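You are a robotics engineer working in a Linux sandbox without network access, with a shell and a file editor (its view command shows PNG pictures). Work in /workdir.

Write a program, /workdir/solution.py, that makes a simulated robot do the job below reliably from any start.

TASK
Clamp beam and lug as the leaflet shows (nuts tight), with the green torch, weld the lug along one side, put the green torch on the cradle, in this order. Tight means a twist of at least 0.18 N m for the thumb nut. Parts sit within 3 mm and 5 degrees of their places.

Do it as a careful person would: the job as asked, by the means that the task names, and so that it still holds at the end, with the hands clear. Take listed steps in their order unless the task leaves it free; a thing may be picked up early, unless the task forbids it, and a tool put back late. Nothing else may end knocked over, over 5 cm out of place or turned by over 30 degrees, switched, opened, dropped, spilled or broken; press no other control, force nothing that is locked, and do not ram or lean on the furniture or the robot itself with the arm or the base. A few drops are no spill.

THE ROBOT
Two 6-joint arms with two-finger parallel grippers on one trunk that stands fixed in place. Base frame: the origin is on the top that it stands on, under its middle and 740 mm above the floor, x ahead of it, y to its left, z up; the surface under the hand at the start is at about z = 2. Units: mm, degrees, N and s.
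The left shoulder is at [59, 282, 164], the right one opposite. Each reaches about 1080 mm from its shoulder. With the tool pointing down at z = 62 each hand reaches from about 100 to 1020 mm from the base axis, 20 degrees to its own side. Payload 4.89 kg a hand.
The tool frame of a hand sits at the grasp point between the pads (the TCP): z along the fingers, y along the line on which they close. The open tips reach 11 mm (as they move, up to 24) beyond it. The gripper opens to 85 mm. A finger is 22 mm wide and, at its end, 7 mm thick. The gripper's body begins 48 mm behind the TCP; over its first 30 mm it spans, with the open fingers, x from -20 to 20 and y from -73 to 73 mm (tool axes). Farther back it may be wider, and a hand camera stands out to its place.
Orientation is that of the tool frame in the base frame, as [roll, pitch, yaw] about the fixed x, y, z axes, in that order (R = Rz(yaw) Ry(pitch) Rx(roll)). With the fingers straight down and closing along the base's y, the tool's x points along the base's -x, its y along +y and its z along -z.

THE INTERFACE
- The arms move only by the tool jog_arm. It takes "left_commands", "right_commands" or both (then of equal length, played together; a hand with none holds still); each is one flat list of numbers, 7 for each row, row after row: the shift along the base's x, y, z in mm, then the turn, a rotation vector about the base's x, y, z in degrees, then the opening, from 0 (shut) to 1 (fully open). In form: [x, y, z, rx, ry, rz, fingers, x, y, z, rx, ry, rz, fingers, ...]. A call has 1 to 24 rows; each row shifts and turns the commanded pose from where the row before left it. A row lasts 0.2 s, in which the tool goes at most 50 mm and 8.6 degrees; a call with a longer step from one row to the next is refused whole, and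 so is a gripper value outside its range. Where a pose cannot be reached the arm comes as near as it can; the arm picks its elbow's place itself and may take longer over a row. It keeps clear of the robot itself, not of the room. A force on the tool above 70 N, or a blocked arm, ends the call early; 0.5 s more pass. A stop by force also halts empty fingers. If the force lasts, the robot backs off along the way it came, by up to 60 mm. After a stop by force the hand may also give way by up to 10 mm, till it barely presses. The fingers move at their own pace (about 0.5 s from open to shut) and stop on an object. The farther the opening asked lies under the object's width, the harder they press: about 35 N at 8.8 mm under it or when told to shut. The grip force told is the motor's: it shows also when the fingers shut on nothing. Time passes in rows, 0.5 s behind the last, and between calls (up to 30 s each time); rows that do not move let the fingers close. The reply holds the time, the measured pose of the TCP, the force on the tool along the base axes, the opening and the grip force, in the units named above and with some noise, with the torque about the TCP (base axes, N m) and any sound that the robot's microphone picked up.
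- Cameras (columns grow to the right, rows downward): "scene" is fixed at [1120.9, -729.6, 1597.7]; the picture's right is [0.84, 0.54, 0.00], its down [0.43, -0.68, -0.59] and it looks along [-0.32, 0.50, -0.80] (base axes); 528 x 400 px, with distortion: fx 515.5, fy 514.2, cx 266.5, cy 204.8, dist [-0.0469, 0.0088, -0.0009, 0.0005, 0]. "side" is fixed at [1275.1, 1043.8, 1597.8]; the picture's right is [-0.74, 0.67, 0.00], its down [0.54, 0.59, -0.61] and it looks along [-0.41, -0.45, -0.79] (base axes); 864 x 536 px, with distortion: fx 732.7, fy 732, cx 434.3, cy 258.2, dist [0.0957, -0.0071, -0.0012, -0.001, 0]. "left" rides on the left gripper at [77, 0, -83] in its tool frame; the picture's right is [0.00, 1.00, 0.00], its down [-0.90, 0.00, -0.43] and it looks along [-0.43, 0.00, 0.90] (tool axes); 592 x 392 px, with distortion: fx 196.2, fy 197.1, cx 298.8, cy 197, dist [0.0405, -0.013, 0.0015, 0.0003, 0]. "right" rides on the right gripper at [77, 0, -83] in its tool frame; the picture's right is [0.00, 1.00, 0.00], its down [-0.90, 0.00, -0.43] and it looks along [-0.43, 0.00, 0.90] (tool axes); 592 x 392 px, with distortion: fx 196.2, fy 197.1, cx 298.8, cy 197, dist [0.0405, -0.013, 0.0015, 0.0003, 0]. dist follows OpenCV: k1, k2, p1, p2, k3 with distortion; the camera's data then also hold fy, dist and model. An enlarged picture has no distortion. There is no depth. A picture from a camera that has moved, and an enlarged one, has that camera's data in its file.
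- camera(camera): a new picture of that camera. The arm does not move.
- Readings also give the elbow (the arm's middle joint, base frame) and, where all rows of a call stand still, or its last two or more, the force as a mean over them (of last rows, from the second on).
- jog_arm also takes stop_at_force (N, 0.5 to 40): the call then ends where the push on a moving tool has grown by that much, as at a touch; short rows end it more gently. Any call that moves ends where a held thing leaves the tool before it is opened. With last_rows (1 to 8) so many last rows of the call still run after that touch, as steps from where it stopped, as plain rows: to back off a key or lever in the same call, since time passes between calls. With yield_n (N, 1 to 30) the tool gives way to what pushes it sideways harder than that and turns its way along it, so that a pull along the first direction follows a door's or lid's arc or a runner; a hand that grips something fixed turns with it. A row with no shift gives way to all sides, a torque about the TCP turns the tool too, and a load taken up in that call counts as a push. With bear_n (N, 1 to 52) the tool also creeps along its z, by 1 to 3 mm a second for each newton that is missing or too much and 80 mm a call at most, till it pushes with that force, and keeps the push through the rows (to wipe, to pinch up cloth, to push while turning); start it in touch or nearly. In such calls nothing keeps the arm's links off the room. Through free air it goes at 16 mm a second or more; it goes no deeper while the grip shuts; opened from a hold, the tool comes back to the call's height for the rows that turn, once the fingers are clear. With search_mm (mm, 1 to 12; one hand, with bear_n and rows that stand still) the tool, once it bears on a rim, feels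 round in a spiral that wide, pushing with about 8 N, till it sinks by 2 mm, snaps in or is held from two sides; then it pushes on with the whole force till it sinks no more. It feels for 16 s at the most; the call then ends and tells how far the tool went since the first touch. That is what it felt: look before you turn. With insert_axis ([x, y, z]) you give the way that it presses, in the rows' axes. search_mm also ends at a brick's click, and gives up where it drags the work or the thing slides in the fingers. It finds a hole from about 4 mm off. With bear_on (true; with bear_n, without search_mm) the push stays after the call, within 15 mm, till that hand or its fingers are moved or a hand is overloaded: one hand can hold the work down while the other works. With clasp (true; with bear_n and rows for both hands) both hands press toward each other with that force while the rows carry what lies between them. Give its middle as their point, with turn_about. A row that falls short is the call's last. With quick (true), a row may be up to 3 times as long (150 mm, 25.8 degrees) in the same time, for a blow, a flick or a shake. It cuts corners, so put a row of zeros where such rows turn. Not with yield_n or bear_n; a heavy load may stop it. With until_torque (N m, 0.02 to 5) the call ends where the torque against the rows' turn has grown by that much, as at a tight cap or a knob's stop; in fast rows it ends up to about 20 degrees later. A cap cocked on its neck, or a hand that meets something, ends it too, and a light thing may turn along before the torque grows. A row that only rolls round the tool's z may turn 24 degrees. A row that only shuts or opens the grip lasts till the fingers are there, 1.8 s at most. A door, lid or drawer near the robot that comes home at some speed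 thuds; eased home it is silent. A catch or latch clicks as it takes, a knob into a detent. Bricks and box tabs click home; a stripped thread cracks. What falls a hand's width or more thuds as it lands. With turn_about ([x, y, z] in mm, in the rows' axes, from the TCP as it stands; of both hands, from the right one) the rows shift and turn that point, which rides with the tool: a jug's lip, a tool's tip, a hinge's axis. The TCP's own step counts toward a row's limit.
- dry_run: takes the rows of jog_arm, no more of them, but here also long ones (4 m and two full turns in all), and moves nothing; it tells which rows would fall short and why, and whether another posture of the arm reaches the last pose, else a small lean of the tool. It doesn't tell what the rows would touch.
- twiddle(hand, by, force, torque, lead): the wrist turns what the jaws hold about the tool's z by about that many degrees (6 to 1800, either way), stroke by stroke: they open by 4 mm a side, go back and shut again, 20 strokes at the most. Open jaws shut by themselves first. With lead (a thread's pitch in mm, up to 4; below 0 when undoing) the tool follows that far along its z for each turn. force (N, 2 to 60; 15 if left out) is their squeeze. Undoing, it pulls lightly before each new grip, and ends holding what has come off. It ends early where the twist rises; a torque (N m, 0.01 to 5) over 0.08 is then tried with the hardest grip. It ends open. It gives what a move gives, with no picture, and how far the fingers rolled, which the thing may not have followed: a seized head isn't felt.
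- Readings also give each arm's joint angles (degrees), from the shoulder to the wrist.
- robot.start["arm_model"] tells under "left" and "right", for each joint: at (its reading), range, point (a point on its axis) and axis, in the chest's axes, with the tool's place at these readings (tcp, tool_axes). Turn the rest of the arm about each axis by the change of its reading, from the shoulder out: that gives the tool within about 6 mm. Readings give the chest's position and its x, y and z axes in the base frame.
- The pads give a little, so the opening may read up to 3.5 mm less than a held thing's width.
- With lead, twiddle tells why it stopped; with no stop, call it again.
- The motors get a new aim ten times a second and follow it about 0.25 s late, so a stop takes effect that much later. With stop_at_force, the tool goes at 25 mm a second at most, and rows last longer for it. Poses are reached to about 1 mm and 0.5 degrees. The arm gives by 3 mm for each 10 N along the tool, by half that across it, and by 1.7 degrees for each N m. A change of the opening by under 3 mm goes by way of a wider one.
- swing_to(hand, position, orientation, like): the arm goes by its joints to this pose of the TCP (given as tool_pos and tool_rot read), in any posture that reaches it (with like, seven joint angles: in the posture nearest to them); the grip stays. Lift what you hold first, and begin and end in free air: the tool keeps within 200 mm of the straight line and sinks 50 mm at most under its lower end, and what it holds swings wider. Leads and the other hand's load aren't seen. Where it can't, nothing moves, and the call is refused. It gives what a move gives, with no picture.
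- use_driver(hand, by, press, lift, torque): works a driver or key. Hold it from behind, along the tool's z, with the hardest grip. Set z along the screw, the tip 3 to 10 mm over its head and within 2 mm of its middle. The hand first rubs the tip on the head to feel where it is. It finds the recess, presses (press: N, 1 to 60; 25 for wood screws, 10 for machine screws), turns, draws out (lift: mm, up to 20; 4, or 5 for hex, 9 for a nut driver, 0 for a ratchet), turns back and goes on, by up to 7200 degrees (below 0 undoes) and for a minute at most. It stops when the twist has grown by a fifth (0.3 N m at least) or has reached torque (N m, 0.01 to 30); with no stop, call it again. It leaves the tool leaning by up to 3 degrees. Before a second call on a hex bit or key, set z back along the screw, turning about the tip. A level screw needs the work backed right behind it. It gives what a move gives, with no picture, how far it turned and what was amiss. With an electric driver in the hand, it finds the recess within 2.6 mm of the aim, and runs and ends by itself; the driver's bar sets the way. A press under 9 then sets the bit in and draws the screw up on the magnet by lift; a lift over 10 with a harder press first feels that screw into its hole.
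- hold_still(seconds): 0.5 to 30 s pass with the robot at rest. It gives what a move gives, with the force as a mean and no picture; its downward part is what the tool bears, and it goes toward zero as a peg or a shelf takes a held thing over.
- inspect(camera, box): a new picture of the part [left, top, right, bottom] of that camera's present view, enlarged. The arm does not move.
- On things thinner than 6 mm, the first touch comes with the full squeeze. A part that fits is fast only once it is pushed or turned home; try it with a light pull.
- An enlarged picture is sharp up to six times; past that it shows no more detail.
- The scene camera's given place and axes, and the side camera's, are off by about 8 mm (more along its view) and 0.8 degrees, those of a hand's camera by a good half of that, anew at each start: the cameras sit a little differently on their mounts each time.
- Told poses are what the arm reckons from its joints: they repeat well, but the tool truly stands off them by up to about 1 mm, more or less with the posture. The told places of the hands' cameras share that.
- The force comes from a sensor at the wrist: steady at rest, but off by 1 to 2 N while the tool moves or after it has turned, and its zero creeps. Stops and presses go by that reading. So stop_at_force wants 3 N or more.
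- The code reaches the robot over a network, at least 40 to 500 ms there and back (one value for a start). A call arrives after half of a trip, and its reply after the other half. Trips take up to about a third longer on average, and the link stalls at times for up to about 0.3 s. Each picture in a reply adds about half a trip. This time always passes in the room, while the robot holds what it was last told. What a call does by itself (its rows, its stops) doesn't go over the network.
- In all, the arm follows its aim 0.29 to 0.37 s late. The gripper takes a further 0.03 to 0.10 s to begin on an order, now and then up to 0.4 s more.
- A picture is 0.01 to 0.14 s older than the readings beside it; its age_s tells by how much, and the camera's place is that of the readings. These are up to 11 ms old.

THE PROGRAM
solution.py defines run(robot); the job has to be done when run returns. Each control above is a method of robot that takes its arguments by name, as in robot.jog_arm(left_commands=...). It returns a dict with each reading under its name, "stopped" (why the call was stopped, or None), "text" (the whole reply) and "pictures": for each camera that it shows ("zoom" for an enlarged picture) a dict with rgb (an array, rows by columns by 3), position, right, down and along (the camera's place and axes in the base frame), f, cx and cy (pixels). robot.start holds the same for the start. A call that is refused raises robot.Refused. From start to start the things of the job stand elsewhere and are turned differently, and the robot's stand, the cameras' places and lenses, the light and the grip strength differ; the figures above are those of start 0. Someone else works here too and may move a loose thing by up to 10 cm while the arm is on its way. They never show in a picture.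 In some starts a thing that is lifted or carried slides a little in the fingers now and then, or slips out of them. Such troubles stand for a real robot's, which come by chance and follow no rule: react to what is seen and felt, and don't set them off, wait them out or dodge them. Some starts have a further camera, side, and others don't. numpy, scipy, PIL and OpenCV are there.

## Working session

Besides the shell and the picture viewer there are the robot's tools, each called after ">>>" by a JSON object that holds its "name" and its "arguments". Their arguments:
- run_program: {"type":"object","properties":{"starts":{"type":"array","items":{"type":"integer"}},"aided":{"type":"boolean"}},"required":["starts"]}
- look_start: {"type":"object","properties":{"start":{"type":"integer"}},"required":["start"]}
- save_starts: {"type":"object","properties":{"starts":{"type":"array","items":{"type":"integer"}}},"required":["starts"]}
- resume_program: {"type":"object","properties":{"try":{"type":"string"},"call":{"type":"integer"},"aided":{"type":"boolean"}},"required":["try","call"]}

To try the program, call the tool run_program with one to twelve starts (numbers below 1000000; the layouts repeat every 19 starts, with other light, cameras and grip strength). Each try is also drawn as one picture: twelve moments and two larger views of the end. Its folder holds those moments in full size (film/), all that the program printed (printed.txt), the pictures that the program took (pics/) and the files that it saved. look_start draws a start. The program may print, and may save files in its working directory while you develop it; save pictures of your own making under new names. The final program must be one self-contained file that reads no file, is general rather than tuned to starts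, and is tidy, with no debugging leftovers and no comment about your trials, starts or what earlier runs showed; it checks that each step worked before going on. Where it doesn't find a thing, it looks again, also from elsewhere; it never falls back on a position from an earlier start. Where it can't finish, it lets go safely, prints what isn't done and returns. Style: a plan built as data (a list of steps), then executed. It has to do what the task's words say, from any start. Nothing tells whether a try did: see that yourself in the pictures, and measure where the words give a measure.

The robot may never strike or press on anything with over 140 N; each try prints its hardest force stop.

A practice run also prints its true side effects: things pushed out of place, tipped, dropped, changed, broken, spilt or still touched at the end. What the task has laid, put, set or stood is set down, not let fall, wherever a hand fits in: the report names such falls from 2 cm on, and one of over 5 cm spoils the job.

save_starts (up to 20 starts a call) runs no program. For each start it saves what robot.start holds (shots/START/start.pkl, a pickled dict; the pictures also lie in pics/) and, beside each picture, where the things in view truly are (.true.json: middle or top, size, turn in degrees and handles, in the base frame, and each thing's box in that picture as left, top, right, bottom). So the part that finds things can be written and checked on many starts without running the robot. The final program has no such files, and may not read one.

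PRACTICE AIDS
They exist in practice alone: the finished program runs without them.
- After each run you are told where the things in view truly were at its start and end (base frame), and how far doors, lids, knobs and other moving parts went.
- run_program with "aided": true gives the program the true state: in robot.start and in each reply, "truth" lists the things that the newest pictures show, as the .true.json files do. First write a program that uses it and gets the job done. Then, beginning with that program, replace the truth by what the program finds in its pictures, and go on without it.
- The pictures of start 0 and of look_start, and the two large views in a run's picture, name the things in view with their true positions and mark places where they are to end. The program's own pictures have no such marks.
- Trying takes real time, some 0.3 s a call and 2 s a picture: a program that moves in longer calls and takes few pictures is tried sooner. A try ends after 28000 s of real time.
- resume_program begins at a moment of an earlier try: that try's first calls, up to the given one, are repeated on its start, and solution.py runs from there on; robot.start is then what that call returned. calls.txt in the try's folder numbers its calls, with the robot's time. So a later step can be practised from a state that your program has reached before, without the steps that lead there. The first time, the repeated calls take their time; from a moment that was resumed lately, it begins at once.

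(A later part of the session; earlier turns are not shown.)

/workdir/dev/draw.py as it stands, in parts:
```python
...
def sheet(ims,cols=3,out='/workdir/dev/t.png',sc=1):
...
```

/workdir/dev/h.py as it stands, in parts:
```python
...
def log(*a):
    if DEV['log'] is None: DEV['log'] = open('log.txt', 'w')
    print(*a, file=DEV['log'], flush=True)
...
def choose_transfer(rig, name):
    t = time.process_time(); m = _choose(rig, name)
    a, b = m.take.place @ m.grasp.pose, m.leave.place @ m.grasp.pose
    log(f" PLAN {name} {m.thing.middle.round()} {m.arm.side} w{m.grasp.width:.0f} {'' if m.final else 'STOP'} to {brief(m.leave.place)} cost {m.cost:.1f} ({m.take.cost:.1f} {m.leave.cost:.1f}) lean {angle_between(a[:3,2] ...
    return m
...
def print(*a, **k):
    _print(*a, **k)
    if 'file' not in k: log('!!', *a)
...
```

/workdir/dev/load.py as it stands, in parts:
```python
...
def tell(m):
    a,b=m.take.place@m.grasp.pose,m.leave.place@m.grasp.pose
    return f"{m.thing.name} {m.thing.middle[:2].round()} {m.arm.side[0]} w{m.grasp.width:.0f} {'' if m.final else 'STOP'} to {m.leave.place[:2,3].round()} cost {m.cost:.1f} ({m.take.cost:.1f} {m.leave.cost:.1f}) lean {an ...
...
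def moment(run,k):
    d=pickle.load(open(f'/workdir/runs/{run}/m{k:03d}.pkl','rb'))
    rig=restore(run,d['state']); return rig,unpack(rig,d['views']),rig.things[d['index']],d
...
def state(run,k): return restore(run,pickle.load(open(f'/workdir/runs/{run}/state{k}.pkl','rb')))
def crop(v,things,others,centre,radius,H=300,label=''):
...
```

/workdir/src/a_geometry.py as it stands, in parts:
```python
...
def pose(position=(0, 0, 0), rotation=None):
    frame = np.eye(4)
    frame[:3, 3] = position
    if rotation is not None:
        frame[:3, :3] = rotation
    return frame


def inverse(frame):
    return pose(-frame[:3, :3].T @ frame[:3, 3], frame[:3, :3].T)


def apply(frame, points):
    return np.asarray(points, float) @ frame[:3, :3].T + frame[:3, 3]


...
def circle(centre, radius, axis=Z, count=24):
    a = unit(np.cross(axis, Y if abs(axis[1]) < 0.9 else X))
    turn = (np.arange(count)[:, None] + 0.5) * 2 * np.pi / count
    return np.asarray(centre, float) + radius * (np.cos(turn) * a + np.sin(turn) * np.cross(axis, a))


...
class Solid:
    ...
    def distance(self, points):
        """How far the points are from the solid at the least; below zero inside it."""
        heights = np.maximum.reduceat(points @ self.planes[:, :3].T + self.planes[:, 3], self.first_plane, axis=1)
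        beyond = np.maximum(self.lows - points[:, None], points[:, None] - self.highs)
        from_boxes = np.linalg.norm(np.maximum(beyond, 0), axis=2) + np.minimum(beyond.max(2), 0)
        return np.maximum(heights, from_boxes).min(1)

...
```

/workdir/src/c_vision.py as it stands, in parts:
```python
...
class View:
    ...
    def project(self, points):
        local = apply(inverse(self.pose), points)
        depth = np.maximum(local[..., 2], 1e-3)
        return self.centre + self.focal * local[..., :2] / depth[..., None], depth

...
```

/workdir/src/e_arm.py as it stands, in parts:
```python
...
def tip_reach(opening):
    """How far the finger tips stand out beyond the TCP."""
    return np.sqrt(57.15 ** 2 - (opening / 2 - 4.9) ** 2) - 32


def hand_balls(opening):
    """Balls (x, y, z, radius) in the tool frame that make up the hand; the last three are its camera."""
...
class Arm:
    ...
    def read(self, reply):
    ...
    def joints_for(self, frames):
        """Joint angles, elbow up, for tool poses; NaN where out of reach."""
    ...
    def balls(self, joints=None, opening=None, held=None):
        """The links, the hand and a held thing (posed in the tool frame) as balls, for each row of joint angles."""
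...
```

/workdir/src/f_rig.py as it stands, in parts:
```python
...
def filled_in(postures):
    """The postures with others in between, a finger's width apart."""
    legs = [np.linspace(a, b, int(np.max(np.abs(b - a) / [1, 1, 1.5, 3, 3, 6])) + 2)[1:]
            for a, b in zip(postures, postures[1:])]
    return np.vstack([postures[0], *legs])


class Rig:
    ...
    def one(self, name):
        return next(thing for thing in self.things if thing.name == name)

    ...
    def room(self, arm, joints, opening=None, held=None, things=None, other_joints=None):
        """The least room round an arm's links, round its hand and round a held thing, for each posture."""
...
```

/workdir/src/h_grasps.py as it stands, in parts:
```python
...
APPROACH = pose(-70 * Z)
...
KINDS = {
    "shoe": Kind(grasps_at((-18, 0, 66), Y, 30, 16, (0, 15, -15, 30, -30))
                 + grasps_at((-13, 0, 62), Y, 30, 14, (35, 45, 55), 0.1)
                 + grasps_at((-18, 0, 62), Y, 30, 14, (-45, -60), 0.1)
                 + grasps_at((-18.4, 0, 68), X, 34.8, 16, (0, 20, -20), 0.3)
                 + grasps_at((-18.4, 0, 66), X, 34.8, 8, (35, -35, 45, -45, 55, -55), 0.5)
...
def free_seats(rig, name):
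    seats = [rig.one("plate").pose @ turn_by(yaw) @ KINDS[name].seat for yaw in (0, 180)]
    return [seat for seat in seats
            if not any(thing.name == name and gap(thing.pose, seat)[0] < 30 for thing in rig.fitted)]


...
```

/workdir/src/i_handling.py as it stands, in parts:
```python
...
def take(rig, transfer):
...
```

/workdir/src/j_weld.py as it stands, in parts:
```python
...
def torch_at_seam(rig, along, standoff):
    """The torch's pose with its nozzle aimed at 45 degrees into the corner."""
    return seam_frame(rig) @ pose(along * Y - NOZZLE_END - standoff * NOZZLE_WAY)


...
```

View /workdir/dev/t.png

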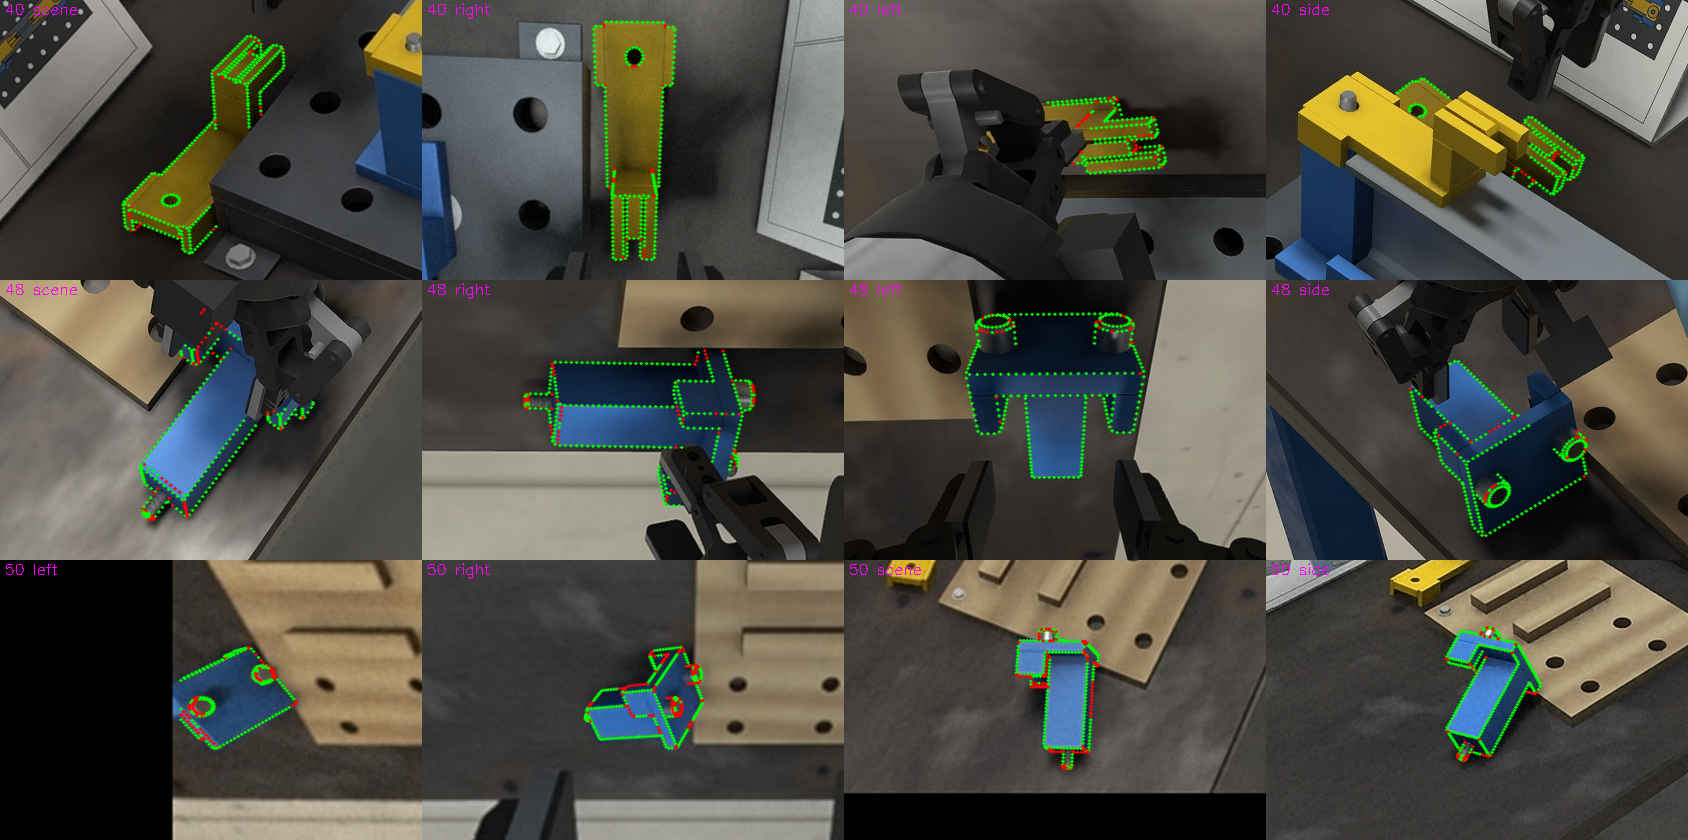

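```bash
cd /workdir && grep "take/feel_to" runs/013_start40/log.txt | tail -3 | cut -c1-420; cat > /tmp/a.py <<'E'
exec(open('/workdir/dev/load.py').read())
rig,views,t,d=moment('013_start40',33); t.pose=d['after']
a=rig.arms['right']; tool=pose([362.9,48.2,59.5],a.pose[:3,:3]); print(tool, rig.one('plate').pose[:3,3])
b=a.balls(a.joints_for(tool),32.4)[0]
for o in rig.things:
    r=o.solid.distance(apply(inverse(o.pose),b[:,:3]))-b[:,3]
    if r.min()<30: print(o.name,r.min().round(1),r.argmin()-35,b[r.argmin()])
# finger silhouettes
ims=[]
for v in views:
    if v.camera in('side','left'):
        c=a.pose[:3,3]-10*a.pose[:3,2]
        im=crop(v,[],[],c,45,600)
        p,dep=v.project(c); sc=300/(45*v.focal/dep)
        for ball in a.balls()[0][35:]:
            q,dd=v.project(ball[:3]); q=(q-p)*sc+[600*.755,300]
            cv2.circle(im,tuple(q.round().astype(int)),int(ball[3]*v.focal/dd*sc),(0,200,0),1)
        ims.append(np.uint8(255*(im/255)**0.6))
sheet(ims,2)
E
python /tmp/a.py
```

```text
  263 480.5s take/feel_to r [362.9 48.2 59.5] e[0.1 0.8 11.2] F[-0.6 0.1 1.0] T[-0.07 0.02 -0.01] o32.4 g0.1 stopped in row 19 (right hand): the force on the tool changed by as much as was asked; the commanded pose now lies on the row's line, as far along as the tool got
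  281 519.3s take/feel_to r [362.5 48.6 59.3] e[-0.3 1.2 11.0] F[-1.0 -0.4 0.3] T[0.01 -0.01 0.0] o32.4 g0.0 stopped in row 19 (right hand): the force on the tool changed by as much as was asked; the commanded pose now lies on the row's line, as far along as the tool got
  299 558.7s take/feel_to r [363.3 49.6 59.4] e[0.5 2.2 11.1] F[-0.7 0.6 0.6] T[-0.02 -0.1 0.01] o32.4 g0.1 stopped in row 19 (right hand): the force on the tool changed by as much as was asked; the commanded pose now lies on the row's line, as far along as the tool got
[[  0.04  -1.    -0.   362.9 ]
 [ -0.99  -0.04  -0.17  48.2 ]
 [  0.17   0.01  -0.99  59.5 ]
 [  0.     0.     0.     1.  ]] [489.55 149.83  -0.  ]
plate 2.6 41 [383.03  38.42  40.49   3.7 ]
strap 5.1 46 [379.64  54.92  35.     1.  ]
```

View /workdir/dev/t.png

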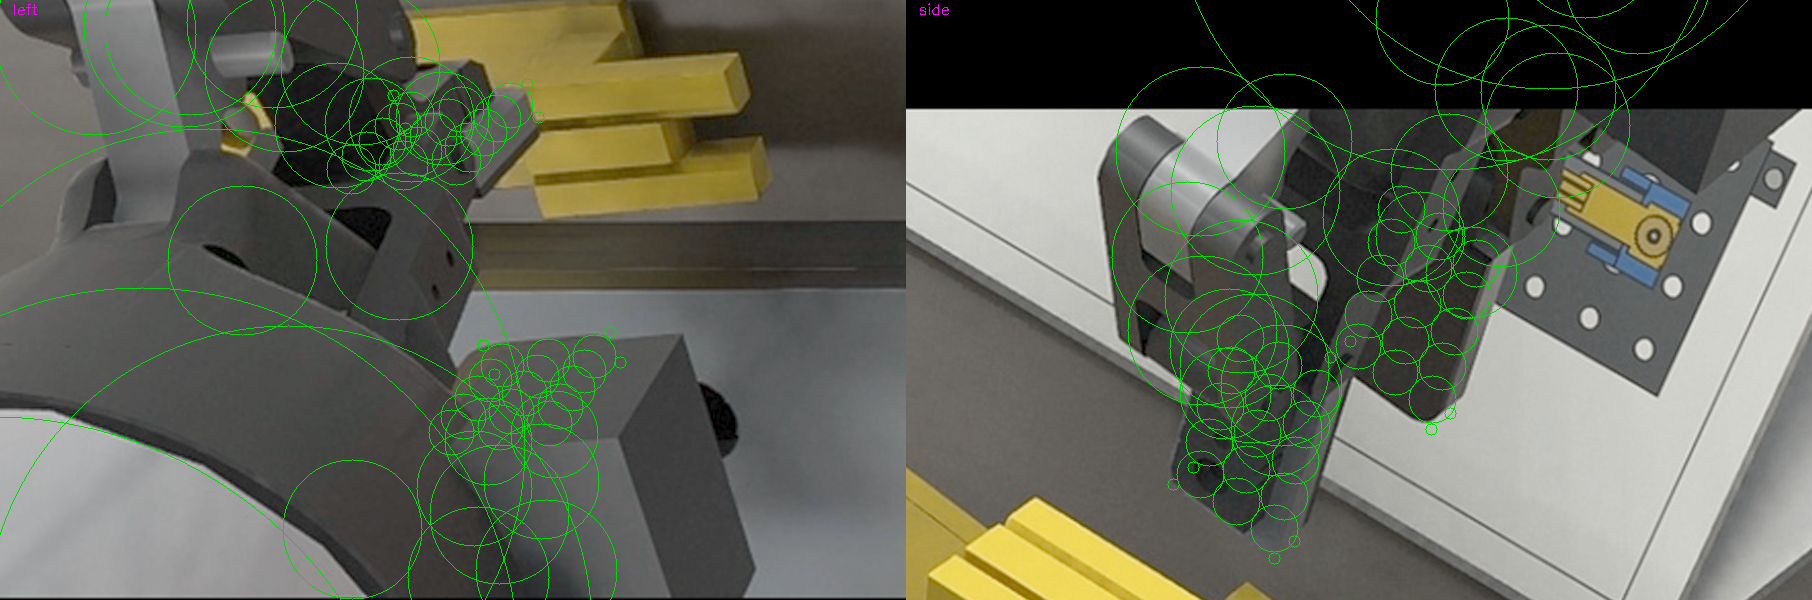

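```bash
cd /workdir && cat > /tmp/a.py <<'E'
exec(open('/workdir/dev/load.py').read())
import re
L=open('/workdir/runs/013_start39/log.txt').read()
ks=[int(k) for k in re.findall(r' M(\d+) beam',L)]
ims=[]
for k in (ks[1],):
    rig,views,t,d=moment('013_start39',k)
    a=[a for a in rig.arms.values() if a.held][0]
    v=[v for v in views if v.camera==a.side][0]
    for xx in (10,):
        S=10
        ys,zs=np.meshgrid(np.arange(-80,80,1/S),np.arange(30,-60,-1/S))
        P=apply(a.pose,np.dstack([np.full_like(ys,xx),ys,zs]))
        im=cv2.remap(v.rgb[...,::-1],np.float32(v.project(P)[0]),None,cv2.INTER_CUBIC)
        im=np.uint8(255*(im/255)**0.5).copy()
        for b in hand_balls(a.opening):
            if b[1]>0 and b[0]>=0: cv2.circle(im,(int((b[1]+80)*S),int((30-b[2])*S)),int(b[3]*S),(0,200,0),1)
        for z in range(0,70,10): cv2.line(im,(300,int((30-tip_reach(a.opening)+z)*S)),(600,int((30-tip_reach(a.opening)+z)*S)),(0,0,255),1)
        for y in range(0,40,10): cv2.line(im,(int((80-a.opening/2-y)*S),0),(int((80-a.opening/2-y)*S),900),(0,0,255),1)
        ims.append(im)
cv2.imwrite('/workdir/dev/t.png',cv2.resize(ims[0],None,fx=.7,fy=.7,interpolation=cv2.INTER_AREA))
E
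python /tmp/a.py
```

```text
(no output)
```

View /workdir/dev/t.png

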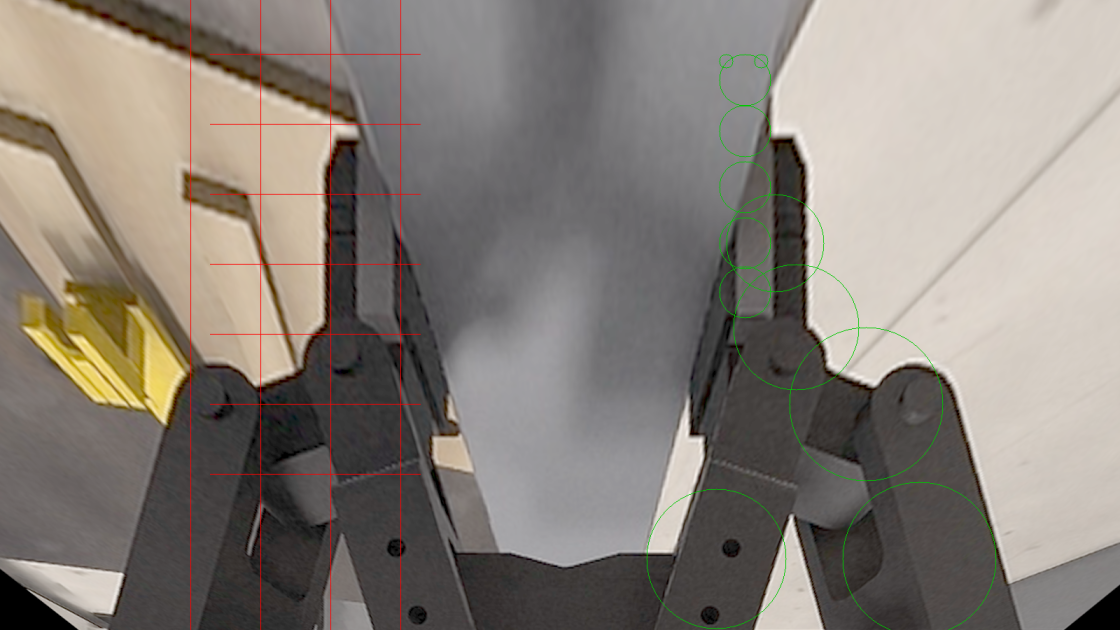

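```bash
cd /workdir && grep -h "PLAN.*STOP" runs/013_*/log.txt | cut -c1-140; cat > /tmp/a.py <<'E'
exec(open('/workdir/dev/load.py').read())
for run,name in (('013_start38','shoe'),('013_start46','strap'),('013_start49','shoe')):
    rig=state(run,12); m=choose_transfer(rig,name); a=m.arm; a.opening=m.take.opening
    goal=a.joints_for(m.take.place@m.grasp.pose@APPROACH)[0]
    print(tell(m),a.joints,goal,rig.room(a,[a.joints,goal]).T)
    way=filled_in([a.joints,goal]); print(rig.room(a,way[::4])[:2].round())
rig=state('013_start40',12); a=rig.arms['left']; rig.one('lug').pose=free_seats(rig,'lug')[0]
for so in (12.5,30,40,45): print(so,a.joints_for(torch_at_seam(rig,33,so)@KINDS['torch'].grasps[0].pose))
E
python /tmp/a.py
```

```text
 PLAN shoe [376.  31.  30.] left w30 STOP to [522.1 116.6  77.8] h20.4 t90.0 cost 6.6 (0.0 0.0) lean 0 0 40s
 PLAN shoe [ 617. -331.   30.] left w10 STOP to [489.5  96.8  77.8] h-154.0 t90.0 cost 7.3 (0.2 0.2) lean 19 18 11s
 PLAN strap [364.  12.  25.] right w22 STOP to [319.2 -60.9  12.2] h89.9 t9.6 cost 7.3 (2.3 0.1) lean 10 10 9s
 PLAN strap [364.  12.  25.] right w22 STOP to [319.2 -60.9  12.2] h89.9 t9.6 cost 7.3 (2.3 0.1) lean 9 10 10s
 PLAN strap [364.  12.  25.] right w22 STOP to [319.2 -60.9  12.2] h89.9 t9.6 cost 7.3 (2.3 0.1) lean 9 10 10s
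 PLAN shoe [614. 105.  33.] left w10 STOP to [456.7 116.7  77.8] h165.0 t90.0 cost 7.3 (0.3 0.0) lean 7 0 14s
 PLAN shoe [422.  26.  30.] right w68 STOP to [457.4 116.6  77.8] h-141.9 t90.0 cost 6.9 (0.0 0.0) lean 0 0 13s
 PLAN shoe [ 398. -169.   31.] left w68 STOP to [443.6 100.1  77.8] h-104.8 t90.0 cost 6.8 (0.0 0.0) lean 0 0 16s
 PLAN strap [357. 257.  24.] left w22 STOP to [701.8 284.8  12.2] h179.9 t9.6 cost 5.4 (0.4 0.1) lean 10 10 10s
 PLAN nut [461. 479.   8.] left w29 STOP to [661.  369.8   0. ] h9.9 t0.0 cost 8.1 (1.6 1.5) lean 35 35 8s
 PLAN shoe [ 683. -190.   30.] left w30 STOP to [443.1 349.6  77.8] h-161.2 t90.0 cost 6.8 (0.2 0.1) lean 15 15 41s
 PLAN shoe [628.  98.  30.] left w10 STOP to [443.1 349.6  77.8] h-161.2 t90.0 cost 7.1 (0.0 0.1) lean 0 0 8s
 PLAN shoe [ 692. -154.   30.] left w30 STOP to [442.6 150.4  77.8] h165.9 t90.0 cost 6.8 (0.2 0.1) lean 15 15 12s
 PLAN shoe [ 692. -155.   30.] left w30 STOP to [442.6 150.4  77.8] h165.9 t90.0 cost 6.8 (0.2 0.1) lean 15 15 10s
 PLAN shoe [ 693. -154.   30.] left w30 STOP to [442.6 150.4  77.8] h165.9 t90.0 cost 6.8 (0.2 0.1) lean 15 15 11s
 PLAN shoe [612.   6.  34.] right w10 STOP to [523.3 216.6  77.8] h120.8 t90.0 cost 7.5 (0.5 0.0) lean 8 0 9s
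 PLAN shoe [635. -48.  31.] left w68 STOP to [536.8 250.   77.8] h-86.7 t90.0 cost 6.8 (0.0 0.0) lean 0 0 38s
 PLAN shoe [ 599. -356.   30.] left w10 STOP to [523.1 283.3  77.8] h-86.7 t90.0 cost 7.3 (0.2 0.2) lean 18 18 8s
 PLAN shoe [705.  12.  31.] left w30 STOP to [443.5 299.9  77.8] h-159.2 t90.0 cost 6.5 (0.0 0.0) lean 0 0 35s
 PLAN shoe [698. -17.  30.] left w30 STOP to [443.5 299.9  77.8] h-159.2 t90.0 cost 6.5 (0.0 0.0) lean 0 0 32s
 PLAN shoe [699. -13.  30.] left w30 STOP to [443.5 299.9  77.8] h-159.2 t90.0 cost 6.6 (0.0 0.0) lean 0 0 29s
 PLAN shoe [ 732. -278.   30.] left w30 STOP to [523.7 333.2  77.8] h-159.2 t90.0 cost 8.8 (0.8 0.6) lean 35 35 6s
 PLAN strap [ 687. -132.   24.] left w22 STOP to [701.5 285.1  12.2] h-179.9 t9.6 cost 5.0 (0.1 0.1) lean 10 10 8s
shoe [489. 150.] r w30  to [489. 350.] cost 2.2 (1.1 1.0) lean 45 45 [  2.03 -33.89 100.89  77.01  89.97   2.1 ] [ 61.01  46.51  63.82  95.12 132.69 -68.08] [[40.   40.   40.  ]
 [20.62 31.7  40.  ]]
[[ 40.  40.  40.  40.  40.  40.  40.  40.  40.  40.  40.  40.  40.  40.  40.  40.  25.  -4. -10.   6.  21.]
 [ 40.  40.  40.  40.  40.  40.  40.  40.  40.  40.  40.  40.  40.  40.  40.  40.  40.  40.  40.  40.  33.]]
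strap [302. 342.] r w41  to [490. 130.] cost 0.8 (0.6 0.2) lean 10 0 [  2.32 -33.83 100.99  77.17  90.27   2.09] [ 63.59  47.36  60.02 108.43  99.63 -93.85] [[40.   40.   40.  ]
 [18.96 40.   40.  ]]
[[ 40.  40.  40.  40.  40.  40.  40.  40.  40.  40.  40.  40.  40.  40.  40.  40.   5. -19. -49. -37.  -5.]
 [ 40.  40.  40.  40.  40.  40.  40.  40.  40.  40.  40.  40.  40.  40.  40.  40.  40.  40.  40.  40.  40.]]
shoe [490. 250.] r w30  to [490. 250.] cost 2.2 (1.1 1.0) lean 45 45 [  1.78 -34.35 101.27  77.23  89.74   1.85] [ 64.2   64.3   29.21  75.49 131.99 -64.14] [[40.   40.   40.  ]
 [19.75 31.7  40.  ]]
[[ 40.  40.  40.  40.  40.  40.  40.  40.  40.  40.  40.  40.  40.  40.  40.  40.  40.  40.  38.   5. -20. -41. -33.  -3.  21.]
 [ 40.  40.  40.  40.  40.  40.  40.  40.  40.  40.  40.  40.  40.  40.  40.  40.  40.  40.  40.  40.  40.  40.  40.  40.  40.]]
12.5 [[12.57 47.92 39.83 59.33 83.99 10.95]]
30 [[12.38 50.78 32.79 55.13 84.08 10.78]]
40 [[12.27 52.8  28.   52.34 84.13 10.69]]
45 [[12.22 53.97 25.26 50.78 84.16 10.64]]
```

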